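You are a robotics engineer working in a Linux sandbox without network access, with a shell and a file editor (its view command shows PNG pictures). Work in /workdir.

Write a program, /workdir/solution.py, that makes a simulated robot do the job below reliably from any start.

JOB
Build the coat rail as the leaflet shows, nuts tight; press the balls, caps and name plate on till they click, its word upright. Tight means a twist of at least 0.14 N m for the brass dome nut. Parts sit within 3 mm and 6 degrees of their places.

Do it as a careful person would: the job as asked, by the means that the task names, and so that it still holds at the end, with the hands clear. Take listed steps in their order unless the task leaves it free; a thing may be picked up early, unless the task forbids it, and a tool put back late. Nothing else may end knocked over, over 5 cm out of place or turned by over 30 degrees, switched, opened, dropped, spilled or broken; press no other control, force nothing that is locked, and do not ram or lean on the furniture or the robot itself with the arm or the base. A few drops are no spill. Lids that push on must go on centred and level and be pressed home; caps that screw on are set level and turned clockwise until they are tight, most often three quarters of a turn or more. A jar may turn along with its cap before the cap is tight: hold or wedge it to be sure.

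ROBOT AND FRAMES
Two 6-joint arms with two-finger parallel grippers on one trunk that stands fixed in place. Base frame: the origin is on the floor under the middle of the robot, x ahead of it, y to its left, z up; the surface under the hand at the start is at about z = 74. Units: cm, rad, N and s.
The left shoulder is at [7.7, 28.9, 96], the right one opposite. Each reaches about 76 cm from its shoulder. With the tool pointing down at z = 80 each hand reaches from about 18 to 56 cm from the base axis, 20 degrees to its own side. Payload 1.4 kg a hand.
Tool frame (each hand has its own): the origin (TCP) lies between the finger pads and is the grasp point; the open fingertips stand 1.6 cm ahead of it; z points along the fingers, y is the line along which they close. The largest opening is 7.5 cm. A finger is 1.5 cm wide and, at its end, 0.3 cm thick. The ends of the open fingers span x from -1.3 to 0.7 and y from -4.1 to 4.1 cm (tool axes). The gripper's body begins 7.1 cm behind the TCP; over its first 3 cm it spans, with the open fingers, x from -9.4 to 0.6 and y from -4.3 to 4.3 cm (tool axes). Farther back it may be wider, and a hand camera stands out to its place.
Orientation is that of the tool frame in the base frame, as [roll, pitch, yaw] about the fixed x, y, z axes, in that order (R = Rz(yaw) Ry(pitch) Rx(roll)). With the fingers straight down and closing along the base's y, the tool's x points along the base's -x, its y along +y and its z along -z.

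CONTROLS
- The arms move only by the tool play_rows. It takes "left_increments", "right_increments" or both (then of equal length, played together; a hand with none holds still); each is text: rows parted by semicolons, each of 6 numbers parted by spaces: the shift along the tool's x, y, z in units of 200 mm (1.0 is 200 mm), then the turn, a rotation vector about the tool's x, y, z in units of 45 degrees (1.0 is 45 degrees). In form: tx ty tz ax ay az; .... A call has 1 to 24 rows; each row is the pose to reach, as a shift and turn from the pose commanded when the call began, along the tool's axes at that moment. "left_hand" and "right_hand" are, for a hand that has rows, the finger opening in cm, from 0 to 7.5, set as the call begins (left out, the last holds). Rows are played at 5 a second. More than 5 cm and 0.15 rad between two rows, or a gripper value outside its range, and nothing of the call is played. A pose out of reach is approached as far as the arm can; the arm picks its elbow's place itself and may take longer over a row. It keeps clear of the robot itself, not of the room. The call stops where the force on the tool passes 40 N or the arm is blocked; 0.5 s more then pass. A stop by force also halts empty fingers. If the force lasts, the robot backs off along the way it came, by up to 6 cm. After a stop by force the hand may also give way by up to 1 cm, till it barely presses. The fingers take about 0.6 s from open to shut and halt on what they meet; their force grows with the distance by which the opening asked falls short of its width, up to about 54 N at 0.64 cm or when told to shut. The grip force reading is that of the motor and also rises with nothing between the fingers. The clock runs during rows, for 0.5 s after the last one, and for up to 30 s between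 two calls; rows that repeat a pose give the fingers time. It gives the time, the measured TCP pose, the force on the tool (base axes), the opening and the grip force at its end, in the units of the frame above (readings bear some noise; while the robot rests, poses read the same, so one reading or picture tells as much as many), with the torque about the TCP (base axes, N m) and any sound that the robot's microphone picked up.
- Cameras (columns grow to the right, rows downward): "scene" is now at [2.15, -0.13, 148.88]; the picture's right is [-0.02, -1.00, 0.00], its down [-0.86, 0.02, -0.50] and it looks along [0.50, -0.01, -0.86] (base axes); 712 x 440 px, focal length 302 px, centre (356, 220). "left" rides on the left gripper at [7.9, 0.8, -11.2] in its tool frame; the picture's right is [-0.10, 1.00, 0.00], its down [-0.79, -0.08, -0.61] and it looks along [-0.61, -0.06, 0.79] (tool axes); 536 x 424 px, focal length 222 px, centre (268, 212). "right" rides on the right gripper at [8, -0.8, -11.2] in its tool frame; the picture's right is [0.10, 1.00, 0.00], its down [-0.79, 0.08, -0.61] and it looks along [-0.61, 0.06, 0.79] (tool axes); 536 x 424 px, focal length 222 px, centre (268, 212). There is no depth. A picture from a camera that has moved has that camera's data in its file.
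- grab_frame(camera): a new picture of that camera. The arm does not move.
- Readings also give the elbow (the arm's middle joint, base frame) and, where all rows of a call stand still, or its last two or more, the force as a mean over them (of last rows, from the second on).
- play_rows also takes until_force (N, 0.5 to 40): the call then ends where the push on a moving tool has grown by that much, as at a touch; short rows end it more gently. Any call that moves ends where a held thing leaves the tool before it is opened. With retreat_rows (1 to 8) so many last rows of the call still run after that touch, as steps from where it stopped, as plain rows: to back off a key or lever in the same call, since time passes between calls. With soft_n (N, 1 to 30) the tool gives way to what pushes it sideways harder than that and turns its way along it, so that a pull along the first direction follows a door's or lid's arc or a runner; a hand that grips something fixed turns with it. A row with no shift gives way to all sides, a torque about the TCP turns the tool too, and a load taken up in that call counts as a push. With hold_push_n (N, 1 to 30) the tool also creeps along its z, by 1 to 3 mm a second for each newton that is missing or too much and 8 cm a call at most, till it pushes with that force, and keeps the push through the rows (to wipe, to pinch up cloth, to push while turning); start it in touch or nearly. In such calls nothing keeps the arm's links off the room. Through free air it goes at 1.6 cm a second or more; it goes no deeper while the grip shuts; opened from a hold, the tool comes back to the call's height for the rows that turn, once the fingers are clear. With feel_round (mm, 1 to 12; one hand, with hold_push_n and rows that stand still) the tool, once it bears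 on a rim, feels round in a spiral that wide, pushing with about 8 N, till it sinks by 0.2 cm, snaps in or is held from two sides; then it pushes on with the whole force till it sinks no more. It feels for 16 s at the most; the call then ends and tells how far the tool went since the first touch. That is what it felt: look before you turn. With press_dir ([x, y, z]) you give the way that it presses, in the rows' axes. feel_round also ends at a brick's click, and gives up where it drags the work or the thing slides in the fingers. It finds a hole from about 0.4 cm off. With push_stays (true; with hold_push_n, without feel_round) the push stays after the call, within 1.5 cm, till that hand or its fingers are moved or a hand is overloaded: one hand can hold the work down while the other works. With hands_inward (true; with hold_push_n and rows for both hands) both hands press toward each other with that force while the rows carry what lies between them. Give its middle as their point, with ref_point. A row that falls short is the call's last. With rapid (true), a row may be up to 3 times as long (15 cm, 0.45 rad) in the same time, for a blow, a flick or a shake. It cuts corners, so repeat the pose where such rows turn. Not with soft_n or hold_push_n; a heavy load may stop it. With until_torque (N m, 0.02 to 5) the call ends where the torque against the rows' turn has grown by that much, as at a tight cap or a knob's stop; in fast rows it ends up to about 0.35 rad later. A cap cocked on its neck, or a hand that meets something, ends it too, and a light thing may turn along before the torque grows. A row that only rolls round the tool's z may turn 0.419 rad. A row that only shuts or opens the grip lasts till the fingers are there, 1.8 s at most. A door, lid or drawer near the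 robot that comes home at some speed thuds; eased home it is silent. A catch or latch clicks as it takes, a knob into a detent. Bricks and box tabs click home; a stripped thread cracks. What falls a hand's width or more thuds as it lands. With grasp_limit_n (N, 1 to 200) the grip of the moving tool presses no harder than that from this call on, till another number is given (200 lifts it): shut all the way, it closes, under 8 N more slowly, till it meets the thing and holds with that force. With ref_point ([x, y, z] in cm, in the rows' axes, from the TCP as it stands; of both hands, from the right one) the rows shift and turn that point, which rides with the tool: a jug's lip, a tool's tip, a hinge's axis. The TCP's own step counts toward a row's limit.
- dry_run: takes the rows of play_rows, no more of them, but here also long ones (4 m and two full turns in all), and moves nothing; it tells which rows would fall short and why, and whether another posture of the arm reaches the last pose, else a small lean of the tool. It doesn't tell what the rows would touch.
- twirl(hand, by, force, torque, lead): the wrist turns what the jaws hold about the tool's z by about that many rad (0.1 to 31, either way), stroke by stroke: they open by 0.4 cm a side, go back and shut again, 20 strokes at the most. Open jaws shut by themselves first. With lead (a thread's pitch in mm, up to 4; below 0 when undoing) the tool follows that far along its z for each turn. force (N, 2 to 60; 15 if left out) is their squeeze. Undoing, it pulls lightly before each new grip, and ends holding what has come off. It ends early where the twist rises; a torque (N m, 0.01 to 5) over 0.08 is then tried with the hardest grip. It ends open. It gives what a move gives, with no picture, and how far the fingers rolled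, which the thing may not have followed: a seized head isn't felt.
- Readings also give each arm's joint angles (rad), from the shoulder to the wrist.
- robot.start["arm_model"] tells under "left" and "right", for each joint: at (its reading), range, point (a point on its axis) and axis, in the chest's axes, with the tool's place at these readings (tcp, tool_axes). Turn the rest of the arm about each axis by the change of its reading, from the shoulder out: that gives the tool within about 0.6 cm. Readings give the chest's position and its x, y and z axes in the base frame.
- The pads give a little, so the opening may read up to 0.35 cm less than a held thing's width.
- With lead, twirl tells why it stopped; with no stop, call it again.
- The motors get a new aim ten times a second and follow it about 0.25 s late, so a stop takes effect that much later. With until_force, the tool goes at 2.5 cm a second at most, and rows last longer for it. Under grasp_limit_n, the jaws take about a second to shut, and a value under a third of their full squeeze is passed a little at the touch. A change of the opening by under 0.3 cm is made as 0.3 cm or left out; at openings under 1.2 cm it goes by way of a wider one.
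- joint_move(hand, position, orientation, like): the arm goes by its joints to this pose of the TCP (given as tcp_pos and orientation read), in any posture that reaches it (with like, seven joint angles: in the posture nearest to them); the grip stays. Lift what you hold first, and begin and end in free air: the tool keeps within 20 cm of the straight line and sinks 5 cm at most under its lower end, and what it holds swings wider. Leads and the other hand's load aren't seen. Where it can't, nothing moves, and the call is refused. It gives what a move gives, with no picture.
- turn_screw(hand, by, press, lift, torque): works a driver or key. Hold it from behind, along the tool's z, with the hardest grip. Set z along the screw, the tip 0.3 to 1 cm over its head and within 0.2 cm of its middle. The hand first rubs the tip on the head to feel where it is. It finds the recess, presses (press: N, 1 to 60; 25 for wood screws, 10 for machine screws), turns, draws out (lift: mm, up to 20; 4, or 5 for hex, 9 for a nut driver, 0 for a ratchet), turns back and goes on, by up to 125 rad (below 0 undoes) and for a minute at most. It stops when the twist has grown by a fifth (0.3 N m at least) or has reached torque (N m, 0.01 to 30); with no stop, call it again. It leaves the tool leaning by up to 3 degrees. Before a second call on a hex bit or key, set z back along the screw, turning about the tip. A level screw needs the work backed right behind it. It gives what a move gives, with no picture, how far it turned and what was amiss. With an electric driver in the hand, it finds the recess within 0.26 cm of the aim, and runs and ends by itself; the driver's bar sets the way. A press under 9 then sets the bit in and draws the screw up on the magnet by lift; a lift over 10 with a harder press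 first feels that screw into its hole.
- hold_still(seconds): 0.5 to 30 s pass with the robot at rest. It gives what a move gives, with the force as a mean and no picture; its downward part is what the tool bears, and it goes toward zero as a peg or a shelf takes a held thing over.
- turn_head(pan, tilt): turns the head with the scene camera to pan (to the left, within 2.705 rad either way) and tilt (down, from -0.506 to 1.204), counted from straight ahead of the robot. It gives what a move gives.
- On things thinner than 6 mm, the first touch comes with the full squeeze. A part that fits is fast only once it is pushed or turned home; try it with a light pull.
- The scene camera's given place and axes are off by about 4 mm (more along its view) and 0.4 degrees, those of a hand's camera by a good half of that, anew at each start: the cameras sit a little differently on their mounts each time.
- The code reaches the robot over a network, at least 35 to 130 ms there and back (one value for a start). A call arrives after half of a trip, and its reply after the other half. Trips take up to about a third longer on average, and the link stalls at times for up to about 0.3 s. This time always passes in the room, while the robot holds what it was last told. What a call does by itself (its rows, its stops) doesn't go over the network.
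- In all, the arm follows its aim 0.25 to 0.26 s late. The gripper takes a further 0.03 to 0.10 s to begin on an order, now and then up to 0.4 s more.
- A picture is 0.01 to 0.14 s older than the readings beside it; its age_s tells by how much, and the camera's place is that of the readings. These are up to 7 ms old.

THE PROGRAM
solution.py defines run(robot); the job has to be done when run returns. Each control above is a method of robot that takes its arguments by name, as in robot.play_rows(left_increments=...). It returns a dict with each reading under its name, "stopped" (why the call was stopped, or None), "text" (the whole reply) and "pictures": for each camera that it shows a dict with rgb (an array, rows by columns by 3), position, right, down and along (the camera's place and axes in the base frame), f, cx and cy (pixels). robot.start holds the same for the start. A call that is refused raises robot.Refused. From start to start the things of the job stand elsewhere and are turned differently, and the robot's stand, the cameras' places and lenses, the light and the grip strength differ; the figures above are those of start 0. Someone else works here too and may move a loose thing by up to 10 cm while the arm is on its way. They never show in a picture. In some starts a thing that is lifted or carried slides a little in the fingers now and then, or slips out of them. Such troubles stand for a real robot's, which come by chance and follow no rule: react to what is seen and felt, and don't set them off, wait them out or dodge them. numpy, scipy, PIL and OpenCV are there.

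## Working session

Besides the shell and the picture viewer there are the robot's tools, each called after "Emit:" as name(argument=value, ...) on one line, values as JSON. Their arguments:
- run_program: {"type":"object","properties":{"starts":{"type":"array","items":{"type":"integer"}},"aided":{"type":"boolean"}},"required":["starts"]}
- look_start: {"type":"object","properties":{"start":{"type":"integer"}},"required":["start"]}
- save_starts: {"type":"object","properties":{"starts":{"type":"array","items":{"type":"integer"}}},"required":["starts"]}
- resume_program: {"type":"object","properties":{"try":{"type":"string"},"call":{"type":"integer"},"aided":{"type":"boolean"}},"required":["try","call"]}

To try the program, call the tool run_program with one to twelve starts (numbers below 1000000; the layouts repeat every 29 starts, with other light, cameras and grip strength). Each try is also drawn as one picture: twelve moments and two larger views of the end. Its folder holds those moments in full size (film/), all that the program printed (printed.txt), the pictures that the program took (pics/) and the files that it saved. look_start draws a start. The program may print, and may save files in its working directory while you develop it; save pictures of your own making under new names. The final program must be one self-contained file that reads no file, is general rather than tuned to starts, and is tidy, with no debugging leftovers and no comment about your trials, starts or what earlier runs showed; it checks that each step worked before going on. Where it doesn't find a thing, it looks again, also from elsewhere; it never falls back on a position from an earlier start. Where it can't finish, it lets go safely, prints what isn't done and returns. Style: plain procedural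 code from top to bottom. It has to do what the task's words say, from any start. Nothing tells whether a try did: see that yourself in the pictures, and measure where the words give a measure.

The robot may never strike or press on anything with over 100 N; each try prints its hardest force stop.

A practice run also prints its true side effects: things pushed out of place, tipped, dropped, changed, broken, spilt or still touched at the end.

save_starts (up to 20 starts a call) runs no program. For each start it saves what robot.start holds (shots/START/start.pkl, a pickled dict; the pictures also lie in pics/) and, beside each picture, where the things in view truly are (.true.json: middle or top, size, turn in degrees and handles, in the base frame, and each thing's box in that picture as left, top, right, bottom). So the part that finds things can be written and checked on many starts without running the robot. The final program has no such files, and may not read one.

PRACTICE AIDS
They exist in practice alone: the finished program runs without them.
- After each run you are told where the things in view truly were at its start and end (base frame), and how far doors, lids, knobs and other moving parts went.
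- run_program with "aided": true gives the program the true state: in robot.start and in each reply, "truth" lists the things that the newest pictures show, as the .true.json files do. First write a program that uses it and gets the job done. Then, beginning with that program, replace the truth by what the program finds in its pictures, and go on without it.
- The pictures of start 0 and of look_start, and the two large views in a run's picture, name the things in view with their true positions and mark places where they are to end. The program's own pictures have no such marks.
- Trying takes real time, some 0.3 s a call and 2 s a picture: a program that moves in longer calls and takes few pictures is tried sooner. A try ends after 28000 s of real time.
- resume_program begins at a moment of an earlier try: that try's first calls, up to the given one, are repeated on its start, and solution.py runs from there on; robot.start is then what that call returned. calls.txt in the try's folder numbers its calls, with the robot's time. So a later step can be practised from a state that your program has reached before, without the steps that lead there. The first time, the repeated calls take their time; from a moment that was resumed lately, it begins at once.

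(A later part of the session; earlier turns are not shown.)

```bash
cd /workdir/dev; cat m92_seat.py m93_run.py
```

```text
# ---------------------------------------------------------------- the seats

# Where on its station each kind of part sits (x, z), how far it goes down over its stud,
# pin or clip, and the height below which it is surely over them.
SEATS = {"plate": (0.5, 0, 1.5, 0.45), "hook": (STUD_X, 0.4, 1.1, 0.27), "nut": (STUD_X, 0.83, 0.67, 0.67),
         "ball": (0, 0, 0.75, 0.4), "cap": (SCREW_X, 0, 0.5, 0.17), "name": (SCREW_X, 0, 0.4, 0.16)}


def fitted(kind, index):
    return next((part for part in W.fitted if (part.kind, part.index) == (kind, index)), None)


def on_rail(kind, index):
    """A seat's pose in the rail's frame."""
    if kind == "ball":
        return fitted("hook", index).on_rail @ pose(HOOK_TIP)
    return pose([SEATS[kind][0], {"cap": SCREWS, "name": [0]}.get(kind, STATIONS)[index], SEATS[kind][1]])


def landmarks(y, span):
    """The bare steel and the plates, nuts and caps near a place along the rail."""
    steel = []
    for piece in STEEL:
        at, level = piece.mean(0), 0
        for part in W.fitted:
            if part.kind != "ball" and abs(part.on_rail[1, 3] - at[1]) < 1:
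                level = max(level, {"plate": 0.4, "hook": 0.83}.get(part.kind, 9))
        if abs(at[1] - y) < span and piece[:, 2].max() > level + 0.2:
            steel.append(np.c_[piece[:, :2], np.maximum(piece[:, 2], level), piece[:, 2] > level])
    parts = [(material(part), [apply(on_rail(part.kind, part.index), SHAPES[part.kind][0])]) for part in W.fitted
             if part.kind in ("plate", "nut", "cap") and abs(part.on_rail[1, 3] - y) < span]
    return parts + ([("steel", steel)] if steel else [])


def look_at_rail(hand, local):
    """Pictures of a place on the rail, freed of the first joint's backlash, and the rail's pose in them."""
    for _ in range(3):
        views = look_round(hand, apply(W.rail @ local, 0.7 * UP), 3)
        t, quality = fit(views, landmarks(local[1, 3], 13), W.rail, [0.25, 0.25, 0.15, 0.002, 0.002, 0.003], (7, 4, 3, 2.5))
        note("   rail", (inverse(W.rail) @ t)[:3, 3], yaw_of(t) - yaw_of(W.rail), quality, np.array([v.swivel for v in views]) * 1e3)
        if np.median(quality) > 0.1:
            for view in views:
                view.pose = pose(arm_base(hand), rot(2, view.swivel)) @ shifted(view.pose, -arm_base(hand))
            return views, t
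    raise Trouble("the rail cannot be made out")


def find_seat(hand, kind, index):
    """Measures a seat.  Returns what marks it, the pose of that, and the seat's pose on it."""
    local = on_rail(kind, index)
    D.tag = "side"
    views, frame = look_at_rail(hand, local)
    if kind != "ball":
        return landmarks(local[1, 3], 13), frame, local
    neck = [("hook", SHAPES["hook"][1:])]
    frame = fit(views, neck, frame @ fitted("hook", index).on_rail, [0.1, 0.1, 0.1, 0.01, 0.01, 0.03], (4, 2.5), slack=5e-4)[0]
    end = [("hook", [np.c_[piece, piece[:, 2] > low]]) for piece, low in ((SHAPES["hook"][-1], 5.5), (HOOK_PIN, 6.1))]
    tip, quality = fit(views, end, frame, [0.06, 0.06, 0.06, 1e-4, 1e-4, 1e-4], (3, 2.5), slack=5e-4)
    note("   tip", apply(inverse(W.rail), apply(frame, HOOK_TIP)), (tip - frame)[:3, 3], quality)
    return neck, frame, inverse(frame) @ pose(apply(tip, HOOK_TIP))


def hover(index, models, frame, local):
    """Brings the held part down to just over its seat by sight.  Returns the seat as the hand sees it."""
    part, hand, kind = W.held, W.held.hand, W.held.kind
    cost = seat_effort(hand, kind, shifted(W.rail @ on_rail(kind, index), 0.2 * UP), part.grip, obstacles())[0]
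    if not np.isfinite(cost.min()):
        raise Trouble("the %s is not held fit for its seat" % kind)
    local = local @ TURNS[kind][cost.argmin()]
    ends = {"plate": [(-1.2, 0), (1.2, 0)], "hook": [(-2.4, 0), (0, 0)], "name": [(0, -1.2), (0, 1.2)]}
    points = np.pad(ends.get(kind, [(0, 0)]), ((0, 0), (0, 1)))
    seat, least = frame @ local, SEATS[kind][2] + 0.35
    above = shifted(seat, (least + 1.5) * UP) @ inverse(part.in_hand)
    travel(hand, true_pose(hand, raised(hand, above, 2.2)))
    play(hand, line(aimed(hand), above, 0.6))
    D.tag = "hover"
    for tries, rise in enumerate([1, 0.6, 0.3, 0] + [0.8, 0.5, 0.25, 0] * 2):
        play(hand, [shifted(seat, (least + rise) * UP) @ inverse(part.in_hand)])
        seen, quality = as_seen(look_at_held(), models, frame)
        seat = seen @ local
        miss = apply(tool(hand) @ part.in_hand, points) - apply(seat, points)
        note("   hover", miss.ravel(), (seen - frame)[:3, 3], quality, desc(tool(hand)))
        if rise == 0 and np.linalg.norm(miss[:, :2], axis=1).max() < 0.08 + 0.01 * tries:
            break
    return seat


def status(what, seat):
    hand = W.held.hand
    note("   " + what, (tool(hand) @ W.held.in_hand - seat)[:3, 3], "F", force(hand), "T", np.array(W.reply[hand + "_torque"]), "gap", gap(hand))
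    D.rows.append((what, D.calls, hand, W.held.kind, W.aim[hand], read_pose(hand), force(hand), W.reply[hand + "_torque"]))


def about(t, centre, angles):
    """A pose turned clockwise about an upright axis."""
    return pose(centre, rot(2, -np.asarray(angles))) @ shifted(t, -centre)


def work_down(seat):
    """Lowers the held part; where it bears too early, taps round with it till it sinks on.

    Returns whether it got down over its stud, pin or clip."""
    hand, kind = W.held.hand, W.held.kind
    start, inward = aimed(hand), np.arctan2(*(arm_base(hand) - seat[:3, 3])[1::-1])
    heights, bias = [], np.zeros(3)
    for tap in range(16):
        if tap:
            wanted = rot(2, inward + 2.4 * (tap - 1)) @ [0.11 * np.sqrt(tap), 0, 0]
            twist = 0 if kind in ROUND else 0.035 * np.sin(1.7 * (tap - 1))
            touch = shifted(about(start, seat[:3, 3], twist), wanted + bias + (aimed(hand) - start)[2, 3] * UP)
            play(hand, [shifted(aimed(hand), 0.9 * UP), *shifted(touch, np.outer([0.9, 0.45], UP))], free=False)
            bias += 0.5 * (wanted - (tool(hand) @ W.held.in_hand - seat)[:3, 3]) * [1, 1, 0]
        heights.append(lower(seat, -0.6, 4))
        status("tap %d %.2f" % (tap, heights[-1]), seat)
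        if not holds():
            raise Trouble("the %s has slipped" % kind)
        if not W.snapped and np.linalg.norm((tool(hand) @ W.held.in_hand - seat)[:2, 3]) > 0.8 and heights[-1] < 0.6:
            return False
        if W.snapped or heights[-1] < SEATS[kind][3] or (kind == "cap" and heights[-1] < np.median(heights[:-1] or 0) - 0.2):
            return True
    return False


def catch_clip(seat):
    """Sets the name plate down tilted, draws it till a corner of its hollow catches the clip, and lays it flat.

    Returns whether it sank over the clip."""
    hand, grip = W.held.hand, inverse(W.held.in_hand)
    corners = np.array([(-1, 1, 0), (1, 1, 0), (-1, -1, 0), (1, -1, 0)])
    tilted_over = seat @ pose(0.35 * corners + 0.8 * UP, turn(corners[:, [1, 0, 2]] * [-0.04, 0.12, 0])) @ grip
    cost = effort(hand, shifted(tilted_over, -0.4 * UP), W.held.grip.width, obstacles())
    for i in np.argsort(cost)[:max((cost < cost.min() + 4).sum(), 1)]:
        inward = -seat[:3, :3] @ corners[i]
        play(hand, [shifted(aimed(hand), 0.9 * UP), shifted(tilted_over[i], 0.3 * UP), tilted_over[i]])
        play(hand, [tilted_over[i]])
        height, start = lower(seat, -0.3, 2.5), tool(hand)
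        shares = np.minimum(np.arange(8) / 6, 1)
        play(hand, [pushing(hand, shifted(start, 0.45 * k * inward), 3.3 * k * inward - UP) for k in shares], free=False)
        flat = pose((tool(hand) @ W.held.in_hand)[:3, 3] - 0.2 * UP, seat[:3, :3]) @ grip
        play(hand, [pushing(hand, t, 2.2 * inward - 4 * UP) for t in line(tool(hand), flat, 1, 0.04)], free=False)
        play(hand, [pushing(hand, pose(tool(hand)[:3, 3], flat[:3, :3]), -4 * UP)], free=False)
        status("catch %d %.2f %.2f" % (i, height, height_over(seat)), seat)
        if not holds():
            raise Trouble("the name has slipped")
        if W.snapped or height_over(seat) < height - 0.11:
            return True
    return False


def press_on(seat):
    """Presses a ball, a cap or the name plate home, ever harder.  Returns whether it snapped in."""
    hand = W.held.hand
    if not (catch_clip if W.held.kind == "name" else work_down)(seat):
        return False
    # The wrist gives way across this line, and is led that way to keep the push upright.
    start, stiff = aimed(hand), unit(tool(hand)[:3, :3] @ (HAND + WRIST * UP))
    for _ in range(22):
        if W.snapped or force(hand)[2] > 32 or np.linalg.norm(force(hand)) > 37 or height_over(seat) < -1.2:
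            break
        aside = force(hand) * [1, 1, 0]
        if not play(hand, [shifted(aimed(hand), (aside - (aside @ stiff) * stiff) / 20 - 0.25 * UP)], free=False):
            break
        status("push", seat)
    pressed = force(hand)[2] > 12
    if not W.snapped:
        play(hand, line(aimed(hand), start, 0.7), free=False)
    if W.snapped or not pressed:
        return W.snapped
    let_go(hand)
    raise Trouble("a %s does not snap in" % W.parts[-1].kind)


# How far to either side fingers that straddle a hook can turn.
STRADDLE = 0.115


def turned_from(start, hand):
    """How far a hand is turned clockwise from a pose."""
    return (1 - turn_of(tool(hand)[:3, :3] @ start[:3, :3].T)[2]) % (2 * np.pi) - 1


def screw_on(seat):
    """Starts a nut on its stud and turns it down, stroke by stroke.  Returns whether it got tight."""
    part, hand = W.held, W.held.hand
    turns = pose(seat[:3, 3] + 0.2 * UP, W.rail[:3, :3]) @ TURNS["nut"]
    steps, cost = free_strokes(effort(hand, turns @ inverse(part.in_hand), part.grip.width, obstacles()))
    first = cost.argmin()
    span, ahead = (np.radians(10 * steps[first]), 0) if steps[first] else (2 * STRADDLE, STRADDLE)
    lower(seat, -0.1, 5)
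    begun = wrap(yaw_of(turns[first]) + ahead - np.arctan2(-tool(hand)[0, 1], tool(hand)[1, 1]))
    centre = (tool(hand) @ part.in_hand)[:3, 3]
    start, turned, stops = about(tool(hand), centre, -begun), 0, 0
    if begun < 0.3:
        play(hand, [about(aimed(hand), centre, -begun)], free=False)
        begun = 0
    play(hand, about(aimed(hand), centre, np.linspace(0, max(span - begun, 0), int(span / 0.13) + 2)), free=False, until_torque=0.3)
    status("started %.2f %.2f %.2f" % (span, begun, turned_from(start, hand)), seat)
    if not is_fast():
        return False
    angles = np.linspace(0, span, int(span / 0.26) + 2)
    while turned < 80:
        stroke = about(shifted(start, -min(turned / 63, 0.55) * UP), centre, angles)
        back = stroke[angles < turned_from(start, hand) - 0.05][::-1]
        play(hand, np.r_[[aimed(hand)], back, stroke[:1]], 3.1, free=False, rapid=True)
        opened = turned_from(start, hand)
        if force(hand)[2] < 5:
            # The hand creeps off over many strokes, and is drawn back while it is free.
            W.aim[hand] = shifted(W.aim[hand], 0.3 * (read_pose(hand) - W.aim[hand])[:3, 3])
        if stops:
            play(hand, stroke[:1], 0, free=False)
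            slowly = np.arange(0, min(0.65 * span, 0.9), min(0.1 * span, 0.06))
            free = play(hand, about(stroke[0], centre, slowly[1:]), free=False, until_torque=0.2)
        else:
            free = play(hand, np.r_[stroke[[0, 0]], stroke], 0, free=False, rapid=True, until_torque=0.14)
        status("stroke %.1f %.2f %.2f %s" % (turned, opened, turned_from(start, hand), free), seat)
        gained = turned_from(start, hand) - opened
        turned += max(gained, 0.1)
        if not holds():
            raise Trouble("a nut has come off")
        stops = 0 if free else stops + 1
        if stops >= (3 if turned > 30 else 8) and gained < 0.2:
            return True
    let_go(hand)
    raise Trouble("a nut does not get tight")


def on_seat(kind, index):
    """The part that is seen to lie on a seat, or None."""
    local = on_rail(kind, index)
    part = SimpleNamespace(kind=kind, colour=PLATES[index] if kind == "plate" else None, index=index,
                           hand=nearest_hand(apply(W.rail, local[:3, 3])))
    D.tag = "check"
    for _ in range(3 if W.fast or W.snapped else 1):
        views, frame = look_at_rail(part.hand, local)
        spread = [0.3, 0.3, 0.3, 0.03, 0.03, 1e-4 if kind in ROUND else 0.05]
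        part.pose, quality = fit(views, outline(part), frame @ local @ pose(0.2 * UP), spread, (9, 6, 4, 2.5), slack=5e-4)
        part.off = inverse(frame @ local) @ part.pose
        note("check", kind, index, part.off[:3, 3], turn_of(part.off[:3, :3]), quality); truth(part.pose, kind)
        if np.median(quality) > 0.2:
            part.on_rail = local @ part.off
            return part
    W.fast = W.snapped = False
    return None


def is_home(part):
    """Whether a part that lies on its seat is fast and in its place."""
    in_place = np.abs(part.off[:3, 3]).max() < 0.3 and np.linalg.norm(turn_of(part.off[:3, :3])) < 0.15
    return W.snapped if part.kind in ("ball", "cap", "name") else in_place and (W.fast or part.kind != "nut")


# ------------------------------------------------------------------ the job

FITTING = {"plate": work_down, "hook": work_down, "nut": screw_on, "ball": press_on, "cap": press_on, "name": press_on}
# The leaflet's steps, in their order.
STEPS = [(kind, index) for kind in FITTING for index in range({"cap": 2, "name": 1}.get(kind, 4))]
# What has to be on a station before a kind of part goes on.
NEEDS = {"hook": "plate", "nut": "hook", "ball": "nut"}


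def put_aside():
    """Puts the held part on the table, upright if that can be."""
    rests = rot(2, np.radians(np.arange(0, 360, 15)))[:, None] @ np.array(RESTS[W.held.kind])
    places, crowding = free_places(W.held.kind, rests, obstacles())
    lift_off()
    put_down(places.reshape(-1, 4, 4), (crowding - places[..., 2, 2]).ravel())


def release(hand):
    """Sets whatever a hand still holds down right below it, and lifts the hand."""
    if W.held and gap(hand) > 0.3:
        lower(pose(TABLE * UP), -2, 4)
        if holds():
            return let_go(hand)
        play(hand, [tool(hand)], max(gap(hand) + 0.8, 2), free=False)
    lift(hand, 3)


def recover():
    """Frees the working hand after a mishap."""
    if W.working:
        W.lost = tool(W.working)[:3, 3]
        with suppress(*W.mishaps):
            if holds():
                return put_aside()
        with suppress(*W.mishaps):
            release(W.working)
    W.held = None


def gather():
    """Brings in the parts that lie behind the rail, while the hands can still pass over it."""
    for seen in [part for part in W.parts if within(middle_of(part), W.rail @ pose([25, 0, 0]), (20, 22))]:
        try:
            part = confirm(look_from_head(), seen.kind, seen.colour, middle_of(seen), middle_of(seen))
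            if part is not None:
                part = fetch(part)
                relay(part, approach(part, None))
        except W.mishaps as trouble:
            note("TROUBLE in gather", trouble, "" if isinstance(trouble, Trouble) else traceback.format_exc())
            recover()


def fit_part(kind, index, part):
    """Fits a part to its seat: the one that already lies there, or else a loose one."""
    seat = W.rail @ on_rail(kind, index)
    if part is None:
        part = fetch(find_loose(kind, PLATES[index] if kind == "plate" else None, seat[:3, 3]))
    else:
        W.parts = [one for one in find_parts(look_from_head()) if np.linalg.norm(middle_of(one) - middle_of(part)) > 2] + [part]
        if not is_on(part, seat):
            examine(part, part.hand)
    lies_on = is_on(part, seat)
    way = approach(part, seat) if lies_on else make_ready(part, seat)
    marks = find_seat(way.hand, kind, index)
    grasp(part, way)
    W.fast = lies_on and FITTING[kind](shifted(way.pose, (seat - way.pose)[2, 3] * UP))
    for _ in range(3):
        if not W.fast:
            take_up()
            seat = hover(index, *marks)
            checkpoint("hover %s %d" % (kind, index))
            W.fast = FITTING[kind](seat)
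    if not W.fast:
        raise Trouble("a %s does not go on" % kind)
    let_go(part.hand)


def do_step(kind, index):
    """Tries a step, each time in a somewhat different way, till its part is fast and seen in its place."""
    W.fast, W.snapped, W.mirages, W.lost = False, False, [], W.rail[:3, 3]
    for attempt in range(8):
        W.whim = min(0.4 * attempt, 2)
        try:
            part = on_seat(kind, index) if attempt else None
            if part is None or not is_home(part):
                fit_part(kind, index, part)
                part = on_seat(kind, index)
            if part is None or not is_home(part):
                raise Trouble("the %s does not sit in its place" % kind)
            part.pose = W.rail @ part.on_rail
            W.fitted.append(part)
            return
        except W.mishaps as trouble:
            note("TROUBLE", trouble, "" if isinstance(trouble, Trouble) else traceback.format_exc())
            reason = str(trouble)
            recover()
    print("Gave up on %s %d: %s" % (kind, index + 1, reason))


def run_job(robot):
    begin(robot)
    try:
        calibrate()
        checkpoint("calibrated")
        gather()
        for kind, index in STEPS:
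            if kind not in NEEDS or fitted(NEEDS[kind], index):
                do_step(kind, index)
                checkpoint("done %s %d" % (kind, index))
    except W.mishaps as trouble:
        print("Stopped:", trouble)
    for _ in range(3):
        try:
            park()
        except W.mishaps:
            recover()
    undone = ["%s %d" % (kind, index + 1) for kind, index in STEPS if not fitted(kind, index)]
    print("Not done: " + ", ".join(undone) if undone else "The coat rail is built.")
```

```bash
cd /workdir/dev; cat m6_scene.py m1b_shapes.py; cat t81.py
```

```text
# ---------------------------------------------------- the table's fixtures

def box_kernel(half, yaw, step, rim=1.0):
    """Weights that give the mean over a turned rectangle, less that over a rim round it."""
    n = int((np.hypot(*half) + 1.5 * rim) / step)
    out = (np.abs(np.moveaxis(np.mgrid[-n:n + 1, -n:n + 1], 0, -1) * step @ rot(2, yaw)[:2, :2]) - half).max(-1)
    inside = ramp(out, step / 2, -step / 2)
    around = ramp(out, rim + step / 2, rim - step / 2) - inside
    return (inside / inside.sum() - 0.6 * around / around.sum()).astype(np.float32)


def find_rectangle(image, grid, half, yaws):
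    """The pose of the rectangle that an image on a level grid shows best."""
    best = (0.4, None)
    for yaw in np.radians(yaws):
        scores = cv2.filter2D(image.astype(np.float32), -1, box_kernel(half, yaw, grid[1, 0, 0] - grid[0, 0, 0]))
        if scores.max() > best[0]:
            best = scores.max(), pose(grid.reshape(-1, 3)[scores.argmax()], rot(2, yaw))
    if best[1] is None:
        raise Trouble("the rail, the rack or the peg board is not to be seen")
    return best[1]


def within(points, frame, half):
    """Whether points lie over a rectangle."""
    return (np.abs(apply(inverse(frame), points)[..., :2]) < half).all(-1)


def on_table(points, margin=0.0):
    return within(points, W.table, np.subtract(TOP, margin))


def find_table(view):
    """The table top's frame, from its front and right edges."""
    table = likeness("table", view.colours)

    def border(grid):
        share = sample(table, project(view, grid)).mean(1)
        rise = share[5:] - share[:-5]
        return rise.max(), grid[rise.argmax() + 2].mean(0)

    yaws = rot(2, np.radians(np.arange(-12, 12.1, 0.5)))
    fronts = [border(level_grid(pose([26, 10, TABLE], axes), 14, 55, 0.4)) for axes in yaws]
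    best = np.argmax([rise for rise, _ in fronts])
    front = pose(fronts[best][1], yaws[best])
    corner = border(level_grid(front @ pose([58, -72, 0], rot(2, np.pi / 2)), 22, 20, 0.4))[1]
    return front @ pose([TOP[0], apply(inverse(front), corner)[1] + TOP[1], 0])


def find_leaflet(view):
    """The frame of the leaflet's lower edge."""
    paper = cv2.blur(likeness("name", view.colours) * np.minimum(view.colours[..., 1], 2), (3, 3))
    places = level_grid(shifted(W.rail @ pose([24, 0, 0]), (TABLE - RAIL_TOP) * UP), 14, 20, 1.0).reshape(-1, 3)
    share = np.linspace(0.03, 0.97, 25)[:, None, None]
    border = (SHEET * share + np.roll(SHEET, 1, 0) * (1 - share)).reshape(-1, 3) - SHEET.mean(0)
    best = (-1, None)
    for axes in rot(2, np.radians(np.arange(-35, 36, 2))):
        inner, outer = (sample(paper, project(view, places[:, None] + (border * k + SHEET.mean(0)) @ axes.T))
                        for k in (0.955, 1.045))
        scores = (inner - outer).mean(1)
        if scores.max() > best[0]:
            best = scores.max(), pose(places[scores.argmax()], axes)
    return fit([view], [("name", [SHEET])], best[1], [1, 1, 0.1, 0.003, 0.02, 0.05], slack=0)[0]


def find_fixtures(view):
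    W.table = find_table(view)
    grid = level_grid(pose([50, 15, 75.2]), 38, 70, 0.4)
    colours = sample(view.colours, project(view, grid))
    wood = likeness("wood", colours) * on_table(grid, 1)
    W.rail = find_rectangle(wood, grid, JIG, np.arange(-20, 21, 1.5))
    wood *= ~within(grid, W.rail, np.add(JIG, 0.6))
    W.board = find_rectangle(wood, grid, BOARD, np.arange(-90, 90, 3))
    plates = np.max([likeness(colour, colours) for colour in PLATES], 0)
    wood = np.maximum(wood, plates) * ~within(grid, W.board, np.add(BOARD, 0.6)) * (grid[..., 0] < W.rail[0, 3])
    W.rack = find_rectangle(wood * on_table(grid, 1), grid, RACK, np.arange(-30, 31, 1.5))
    for name, half, top, low in (("rail", JIG, RAIL_TOP, 74.6), ("board", BOARD, 74.9, 74.9), ("rack", RACK, 74.6, 74.6)):
        t = shifted(getattr(W, name), (top - 75.2) * UP)
        model = [("wood", [slab(*half, TABLE - top, low - top)])]
        setattr(W, name, fit([view], model, t, [0.5, 0.5, 1e-3, 1e-4, 1e-4, 0.03], (3, 2), slack=0)[0])
    W.leaflet = find_leaflet(view)


def bare_height(view, points):
    """The height of the table, rail or peg board about these points, if the head sees nothing else there."""
    heights = np.full(len(points), np.nan)
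    for material, top, where in (("table", TABLE, on_table(points, 1)), ("wood", 74.9, within(points, W.board, (10, 7.5))),
                                 ("wood", RAIL_TOP, within(points, W.rail, (4.2, 20.3)))):
        bare = cv2.erode((likeness(material, cv2.blur(view.colours, (3, 3))) > 0.5).astype(np.uint8), np.ones((7, 7)))
        heights[where & (sample(bare, project(view, points), cv2.INTER_NEAREST) > 0)] = top
    return heights


# ------------------------------------------------------------- loose parts

def material(part):
    return part.colour or part.kind


def middle_of(part):
    return apply(part.pose, MIDDLE[part.kind])


def without(parts, part):
    return [one for one in parts if one is not part]


def floor_under(kind, point):
    """The height of what a part at this place most likely rests on."""
    for frame, half, top in ((W.rail, (5, 21), RAIL_TOP), (W.rail, JIG, 74.6),
                             (W.board, BOARD, 75.7 if kind == "cap" else 74.9),
                             (W.rack, RACK, 75.5 if kind == "plate" else 74.6)):
        if within(point, frame, half):
            return top
    return TABLE


def resting(kind, axes, place):
    """The pose of a part that is turned so, with its middle over a place and its lowest point at that height."""
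    lowest = (np.concatenate(SHAPES[kind]) @ axes[..., 2, :, None]).min((-2, -1))
    return pose(place - axes @ MIDDLE[kind] * [1, 1, 0] - lowest[..., None] * UP, axes)


def match(sights, kind, t, span, rise=0.0):
    """The score and pose, shifted by up to span and rise, whose outline best parts a material from the rest.

    sights lists pictures, each with its map of that material."""
    middle = apply(t, MIDDLE[kind])
    scales = [view.f / max((middle - view.pose[:3, 3]) @ view.pose[:3, 2], 1) for view, _ in sights]
    step = max(0.12 if span < 1.5 and not rise else 0.25, 0.6 / max(scales))
    places = level_grid(pose(middle), span, span, step).reshape(-1, 1, 3)
    places = (places + np.arange(-rise, rise + step / 2, step)[:, None] * UP).reshape(-1, 3)
    scores = np.zeros(len(places))
    for (view, like), scale in zip(sights, scales):
        _, pixels, normals = contour(view, SHAPES[kind], t, max(0.35 * scale, 1.5))
        if len(pixels) >= 8:
            pixels = pixels + (project(view, places) - project(view, middle))[:, None]
            depth = max(0.25 * scale, 1.1) * normals
            scores += (sample(like, pixels - depth) - 0.8 * sample(like, pixels + depth)).mean(1) / len(sights)
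    return scores.max(), shifted(t, places[scores.argmax()] - middle)


def search(sights, kind, pixel, span):
    """The score and pose of the resting part that best suits pictures, near a pixel of the first."""
    best, view = (0, None), sights[0][0]
    floor = floor_under(kind, at_height(view, pixel, TABLE + 1.5))
    yaws = np.radians([0] if kind in ROUND else np.arange(0, 360 if kind == "hook" else 180, 12))
    for rest in RESTS[kind][:3 if kind == "hook" else 1]:
        if best[0] < 0.7:
            rise = apply(resting(kind, rest, np.zeros(3)), MIDDLE[kind])[2]
            place = at_height(view, pixel, floor + rise) - rise * UP
            for yaw in yaws:
                score, t = match(sights, kind, resting(kind, rot(2, yaw) @ rest, place), span)
                best = (score, t) if score > best[0] else best
    return best


def likeness_map(view, name):
    """Where a picture shows a material, leaving out the leaflet and what is off the table, far off or fitted."""
    like = likeness(name, view.colours)
    if name in ("ball", "name"):
        shade = cv2.blur(cv2.erode(view.colours[..., 1], np.ones((3, 3))), (31, 31))
        like *= ramp(view.colours[..., 1] / (shade + 1e-3), 1.05, 1.25)
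    if name == "name":
        size = int(0.9 * view.f / (view.pose[2, 3] - TABLE)) | 1
        like = cv2.morphologyEx(like, cv2.MORPH_CLOSE, cv2.getStructuringElement(cv2.MORPH_ELLIPSE, (size, size)))
    ground = at_height(view, np.dstack(np.indices(like.shape)[::-1]), TABLE)
    # The platform may hide the table's front edge from the head, so the hands look beyond what it saw.
    like *= view.free * on_table(ground, 0.7 if view.camera == "scene" else -3.5) * (1 - paint(view, [SHEET], W.leaflet, 2))
    like *= outness(ground) < 88
    for part in W.fitted:
        if material(part) == name or (name, material(part)) in (("nut", "yellow"), ("cap", "red"), ("ball", "name")):
            like *= 1 - paint(view, SHAPES[part.kind], part.pose, 2)
    return like.astype(np.float32)


def find_all(view, kind, colour, taken):
    """The parts of a kind that a picture shows, the surest first; taken masks what other parts explain."""
    like = likeness_map(view, colour or kind) * (1 - taken)
    scale = view.f / (view.pose[2, 3] - TABLE) * 0.8
    seeds, parts = cv2.GaussianBlur(like, (0, 0), scale * (0.5 if kind in ROUND else 1.1)), []
    for _ in range(14):
        pixel = np.array(np.unravel_index(seeds.argmax(), seeds.shape)[::-1])
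        if seeds.max() < (0.2 if kind == "hook" else 0.35):
            break
        score, t = search([(view, like)], kind, pixel, 1.0 if kind in ROUND else 3.0)
        cv2.circle(seeds, pixel, int(scale * (1.3 if kind in ROUND else 2.5)), 0, -1)
        if score > 0.35:
            if not any(one.kind == kind and np.linalg.norm((one.pose - t)[:2, 3]) < 1.5 for one in W.mirages):
                parts.append(SimpleNamespace(kind=kind, colour=colour, pose=t, score=score))
            free = 1 - paint(view, SHAPES[kind], t)
            like, seeds = like * free, seeds * cv2.erode(free, np.ones((3, 3)))
    return sorted(parts, key=lambda part: -part.score)


COUNTS = {"plate": 1, "name": 1, "hook": 4, "ball": 4, "nut": 4, "cap": 2}


def find_parts(view):
    """The loose parts that a picture shows."""
    parts, taken = [], np.zeros(view.free.shape, np.uint8)
    for kind, count in COUNTS.items():
        for colour in PLATES if kind == "plate" else [None]:
            missing = count - sum(material(part) == (colour or kind) for part in W.fitted)
            found = find_all(view, kind, colour, taken)[:missing] if missing else []
            parts += found
            for part in found:
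                if material(part) in ("yellow", "name"):
                    taken |= paint(view, SHAPES[kind], part.pose, 1)
    return parts


# ------------------------------------------------------------------ shapes
# A shape is a list of convex pieces, each given by its corners.

def lathe(profile, at=(0, 0, 0), n=20):
    """A round piece from its (radius, height) profile."""
    around = np.linspace(0, 2 * np.pi, n, endpoint=False)
    return np.array([(r * np.cos(a), r * np.sin(a), z) for r, z in profile for a in around]) + at


def slab(half_x, half_y, low, high, radius=0.0, at=(0, 0, 0)):
    """A box whose upright edges are rounded."""
    corner = lathe([(radius, low), (radius, high)], n=16 if radius else 1)
    return np.concatenate([corner + [sx * (half_x - radius), sy * (half_y - radius), 0]
                           for sx in (1, -1) for sy in (1, -1)]) + at


def tube(spine, radius):
    """Pieces of a round rod that bends in the xz plane."""
    spine = np.asarray(spine, float)
    along = np.gradient(spine, axis=0)
    rings = [lathe([(radius, 0)], n=12) @ rot(1, np.arctan2(d[0], d[2])).T + p for p, d in zip(spine, along)]
    return [np.r_[a, b] for a, b in zip(rings, rings[1:])]


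# A finger, level by level from its tip: z, least x, its thickness there, and that at its other edge.
FINGER = np.array([[1.6, -0.9, 0.2, 0.2], [1.2, -1.3, 0.27, 0.27], [0, -2.2, 0.5, 0.5], [-1.2, -3.2, 0.8, 0.9],
                   [-2.6, -4.5, 1.15, 1.5], [-3.8, -6.0, 1.5, 2.2], [-4.8, -8.0, 1.8, 2.8], [-5.5, -9.4, 2.0, 3.2],
                   [-7.0, -9.4, 2.0, 3.2]])
FINGER_EDGE = 0.7


def finger_shape(opening):
    levels = [np.array([(x, opening / 2 + y, z) for x in (least, FINGER_EDGE) for y in (0, thick)])
              for z, least, _, thick in FINGER]
    return [np.r_[a, b] * [1, side, 1] for a, b in zip(levels, levels[1:]) for side in (1, -1)]


# Every part's frame has its origin on the underside, and in the finished rail
# the rail's axes: x away from the robot, y along the rail, z up.
HOOK_TIP = np.array([-4.28, 0, 6.0])
HOOK_SPINE = [(-4.05, 0, 0.58), (-4.85, 0, 0.58), (-5.46, 0, 0.85), (-6.04, 0, 1.6), (-6.23, 0, 2.5),
              (-6.0, 0, 3.4), (-5.38, 0, 4.1), (-4.58, 0, 4.8), (-4.28, 0, 5.45)]
HOOK_PIN = lathe([(0.25, 0), (0.25, 0.75)], HOOK_TIP)
# The round parts' profiles, and the radii of the hole and of the flat ring on their undersides.
ROUND = {"nut": [(1, 0), (1.05, 0.1), (1.05, 1.05), (0.95, 1.31), (0.63, 1.6), (0.3, 1.7)],
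         "ball": [(0.7, 0), (0.98, 0.25), (1.1, 0.6), (1.1, 1.36), (0.96, 1.73), (0.55, 2.02)],
         "cap": [(1.03, 0), (1.03, 0.92), (0.8, 1.18)]}
UNDERSIDES = {"nut": (0.29, 0.5, 0.8), "ball": (0.29, 0.5, 0.55), "cap": (0.62, 0.76, 0.88)}
SHAPES = {
    "plate": [slab(3.88, 1.69, 0, 0.4, 0.7)],
    "hook": [slab(3.24, 0.9, 0, 0.43, 0.55, (-1.75, 0, 0)), *tube(HOOK_SPINE, 0.46),
             lathe([(0.46, -0.6), (0.6, -0.15), (0.6, 0)], HOOK_TIP)],
    "name": [slab(1.3, 2.77, 0, 1.0)],
    **{kind: [lathe(profile)] for kind, profile in ROUND.items()}}
MIDDLE = {kind: (np.concatenate(shape).min(0) + np.concatenate(shape).max(0)) / 2 for kind, shape in SHAPES.items()}
# The ways in which a part lies still, the upright one first.
RESTS = {"plate": [np.eye(3)],
         "hook": [np.eye(3), rot(0, 1.65), rot(0, -1.65)],
         "name": [np.eye(3), rot(1, np.pi), rot(1, np.pi / 2), rot(1, -np.pi / 2)],
         **{kind: [np.eye(3), rot(1, np.pi / 2), rot(1, -np.pi / 2), rot(1, np.pi)] for kind in ROUND}}

# The frames of the fixtures lie in the middle of their tops.
RAIL_TOP, STATIONS, SCREWS = 76.6, (14.5, 6.5, -6.5, -14.5), (19.22, -19.22)
STUD_X, PIN_X, SCREW_X = 1.71, -0.69, -0.09
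STUD = lathe([(0.29, 0), (0.29, 1.38), (0.21, 1.48)])
PIN = lathe([(0.21, 0), (0.21, 0.88), (0.13, 0.98)])
SCREW = lathe([(0.52, 0), (0.52, 0.41)])
CLIP = slab(0.55, 1.94, 0, 0.3)
STEEL = ([STUD + [STUD_X, y, 0] for y in STATIONS] + [PIN + [PIN_X, y, 0] for y in STATIONS]
         + [SCREW + [SCREW_X, y, 0] for y in SCREWS] + [CLIP + [SCREW_X, 0, 0]])
# Half sizes of the table top, the rail's jig, the plates' rack and the caps' peg board.
TOP, JIG, RACK, BOARD = (41.5, 80.0), (6.7, 23.0), (4.0, 14.7), (10.65, 8.05)
FIXTURES = {
    "table": [slab(*TOP, -9, 0), slab(90, 5, -9, 90, at=(0, -85.5, 0))],
    "rail": [slab(5, 21.15, -3, 0), slab(*JIG, -3, -2), slab(4, 22.8, -3, -0.6),
             *(slab(6.7, 3.5, -3, -0.6, at=(0, y, 0)) for y in (16.9, -16.9)), *STEEL],
    "rack": [slab(*RACK, -1, 0), *(slab(0.38, 14.5, -1, 0.9, at=(x, 0, 0)) for x in (2.45, -2.45))],
    "board": [slab(*BOARD, -1, 0), *(slab(0.6, 0.6, -1, 1.0, at=(5.35 * x, 5.35 * y, 0))
                                     for x in (-1.5, -0.5, 0.5, 1.5) for y in (-1, 0, 1))]}
# The leaflet leans back from its lower edge.
SHEET = np.array([[0, 21, 0], [0, -21, 0], [14.85, -21, 25.7], [14.85, 21, 25.7]])
# The platform that the arms stand on, the robot's column and the arms' bases, in the base frame.
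BODY = [slab(12.9, 43.9, 78.2, 86.8, at=(5, 0, 0)), slab(10, 10, 0, 150),
        *(slab(7, 7, 86, 103, at=(6, y, 0)) for y in (30, -30))]
from dv import *
import glob,os
run='038_start117'; load_state(run,1619)
meta=pickle.load(open('/workdir/runs/%s/views.pkl'%run,'rb'))
ims=[]
for first,c in ((403,(39.7,-37.26)),(444,(37.98,-37.5)),(453,(38.8,-35.3)),(461,(39.7,-37.26)),(478,(39.3,-35.57)),(482,(37.95,-37.5)),(406,(31.97,97.1)),(409,(39.85,97.05)),(419,(73,10.5)),(422,(72.7,23)),(428,(80.1,9.3)),(431,(85.7,3)),(434,(73.3,5.4)),(464,(30.2,95.6)),(467,(34.7,97)),(470,(40.8,97.1))):
    V=[prepare(v) for v in load_views(run,range(first,first+3))]; t0=time.time()
    t,q=locate_overturned(V,np.array([*c,74.5]))
    print(first,[v.tag for v in V],apply(t,MIDDLE['name']),t[:3,2],q,np.round(D.info,2),'%.1fs'%(time.time()-t0))
    if len(ims)<18:
      for v in V:
        im=cv2.resize(v.rgb,None,fx=2,fy=2); 
        for p in contour(v,SHAPES['name'],t)[1]: cv2.circle(im,(int(p[0]*2+1),int(p[1]*2+1)),1,(255,0,0),-1)
        x,y=(2*project(v,apply(t,MIDDLE['name']))).astype(int); ims.append(cv2.copyMakeBorder(im,140,140,140,140,0)[max(y,0):max(y,0)+280,max(x,0):max(x,0)+280])
save('a',ims,6)
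```

```bash
cd /workdir/dev; cp m8_examine.py old/m8_038.py; cp m90_plan.py old/m90_038.py; cp m91_handle.py old/m91_038.py; cat ed.py; cat d_head.py | head -80; cat z2.py; ls z*.py; sed -n 1,60p t47.py; grep -n "warm" m4_colour.py
```

```text
def sub(f,a,b,n=1):
    s=open(f).read(); assert s.count(a)>=1,(f,a); open(f,'w').write(s.replace(a,b) if n==0 else s.replace(a,b,n))
def cut(f,start,end,new):
    s=open(f).read(); i=s.index(start); j=s.index(end,i) if end else len(s); open(f,'w').write(s[:i]+new+s[j:])


import pickle, time, os, sys, traceback
from scipy.optimize import least_squares, minimize
np.set_printoptions(precision=3, suppress=True, linewidth=200)
D = SimpleNamespace(calls=0, log=None, views=[], rows=[], t0=time.time())


def note(*a):
    if D.log is None:
        D.log = open("log.txt", "a") if "/runs/" in os.getcwd() else sys.stdout
    clock = W.reply["clock"] if hasattr(W, "reply") else 0
    print("[%d %.0f]" % (D.calls, clock), *[("%.3f" % x if isinstance(x, float) else x) for x in a], file=D.log, flush=True)


class _Proxy:
    def __init__(self, robot):
        self._r, self.start, self.Refused = robot, robot.start, robot.Refused

    def __getattr__(self, name):
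        f = getattr(self._r, name)

        def call(**k):
            r = f(**k)
            D.calls += 1
            ex = [l for l in r["text"].split("\n") if not l.startswith(("clock", "left_", "right_", "chest", "head pan", "left joints allow", "right joints allow", "taken", "hardest press", "stops so far"))]
            if ex and name != "grab_frame":
                note("   >>", name, {a: b for a, b in k.items() if "increments" not in a}, ex)
            if r.get("truth"):
                D.truth = r["truth"]
            return r
        return call


_grab = grab


def grab(camera):
    v = _grab(camera)
    v.n = len(D.views)
    v.tag = getattr(D, "tag", "")
    v.truth = getattr(D, "truth", None)
    D.views.append({k: x for k, x in vars(v).items() if k != "rgb"})
    v.errors = D.views[-1]["errors"] = dict(W.errors)
    return v


def desc(t):
    return 'yaw %.0f pitch %.0f' % (np.degrees(np.arctan2(-t[0, 1], t[1, 1])), np.degrees(np.arctan2(-t[2, 0], -t[2, 2])))


def truth(t, kind):
    c = apply(t, MIDDLE[kind])
    T = [a for a in getattr(D, "truth", None) or [] if dict(plate="back", name="name").get(kind, kind) in a["name"]]
    if T:
        a = min(T, key=lambda a: np.linalg.norm(a["centre"] - c))
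        note("      truth", a["centre"], "err", (c - a["centre"]).round(2), "yaw", a["yaw"], "tilt", a["tilt"])


def checkpoint(name):
    os.makedirs("ck", exist_ok=True)
    state = {k: x for k, x in vars(W).items() if k not in ("robot", "reply", "mishaps")}
    state["reply"] = {k: x for k, x in W.reply.items() if k != "pictures"}
    pickle.dump(state, open("ck/%d.pkl" % D.calls, "wb"))
    if name.startswith("done"):
        pickle.dump(D.views, open("views.pkl", "wb"))
    note("CHECKPOINT", name, "call", D.calls, "cpu %.0f real %.0f" % (time.process_time(), time.time() - D.t0))


def restore(robot, run, call):
    near = max(c for c in (int(f[:-4]) for f in os.listdir("/workdir/runs/%s/ck" % run)) if c <= call)
    W.rng, W.whim, W.mirages, W.snapped = np.random.default_rng(0), 0.0, [], False
    vars(W).update(pickle.load(open("/workdir/runs/%s/ck/%d.pkl" % (run, near), "rb")))
    W.robot, W.mishaps = robot, (Trouble, robot.Refused, ValueError, IndexError)
    if "left_tcp_pos" in robot.start:
        was, W.reply = W.reply, robot.start
        for hand in SIDE:
            if near != call or np.abs(np.subtract(was[hand + "_tcp_pos"], W.reply[hand + "_tcp_pos"])).max() > 0.4:
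                W.aim[hand] = read_pose(hand)
    D.calls = call


def run(robot):
    harness(robot, run_job)
z1.py
z2.py
from dv import *
import glob
def simulate(p,seat,n=8):
    txt=''
    for k in range(n):
        w=plan(p,seat,SIDE)
        if w is None: return False,txt+' FAIL(%.0f,%.0f T%.0f Y%.0f)'%(*p.pose[:2,3],np.degrees(np.arccos(min(p.pose[2,2],1))),np.degrees(yaw_of(p.pose)))
        txt+=w.hand[0].upper()+{1.2:'c',.95:'n'}.get(w.grip.width[0],'')
        if w.places is None: return True,txt+'%d'%np.round(np.degrees(np.arctan2(-w.grip.pose[0,2,0],-w.grip.pose[0,2,2])))+'(%.1f)'%w.cost
        tools,c,_=put_effort(w.hand,w.places,w.grip,obstacles(p)); c=c[:,0]+w.onward
        if not np.isfinite(c.min()): return False,txt+' NOPUT'
        P=w.places[c.argmin()]; kind=p.kind; ax=P[:3,2]*[1,1,abs(P[2,2])>.5] if kind in ROUND else None
        if kind in ROUND and abs(P[2,2])>.5: ax=ax*UP+1e-9
        p.pose=resting(kind,tilted(kind,np.zeros(3),ax)[:3,:3],apply(P,MIDDLE[kind])*[1,1,0]+TABLE*UP) if kind in ROUND else P
    return False,txt+' LOOP'
if __name__=='__main__':
  print(len(GRIPS['hook']))
  for run,call in (('029_start23',421),('029_start28',None)):
    load_state(run,call); W.whim=0; W.held=None; rng=np.random.default_rng(1); base=[p for p in W.parts]
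    for i in range(12):
        while True:
            c=np.array([rng.uniform(24,62),rng.uniform(-40,75),TABLE])
            t=resting('hook',rot(2,rng.uniform(0,6.3))@RESTS['hook'][rng.integers(1,3)],c)
            W.parts=base
            if np.linalg.norm((c-arm_base(nearest_hand(c)))[:2])<62 and clearance(pose(.3*UP),part_balls('hook',t),obstacles())>0.1: break
        p=SimpleNamespace(kind='hook',colour=None,pose=t); W.parts=base+[p]; t0=time.time()
        print(c[:2].round(),'r%.0f'%np.linalg.norm((c-arm_base(nearest_hand(c)))[:2]),simulate(p,W.rail@on_rail('hook',3))[1],'%.0fs'%(time.time()-t0),flush=True)
36:        warm = ramp(rgb[..., 0] - rgb[..., 2], -0.01, 0.04) * ramp(value, 0.55, 0.8)
37:        return ramp(strength, 0.3, 0.2) * np.maximum(warm, ramp(value, 1.15, 1.4))
38:    if kind == "warm":
```

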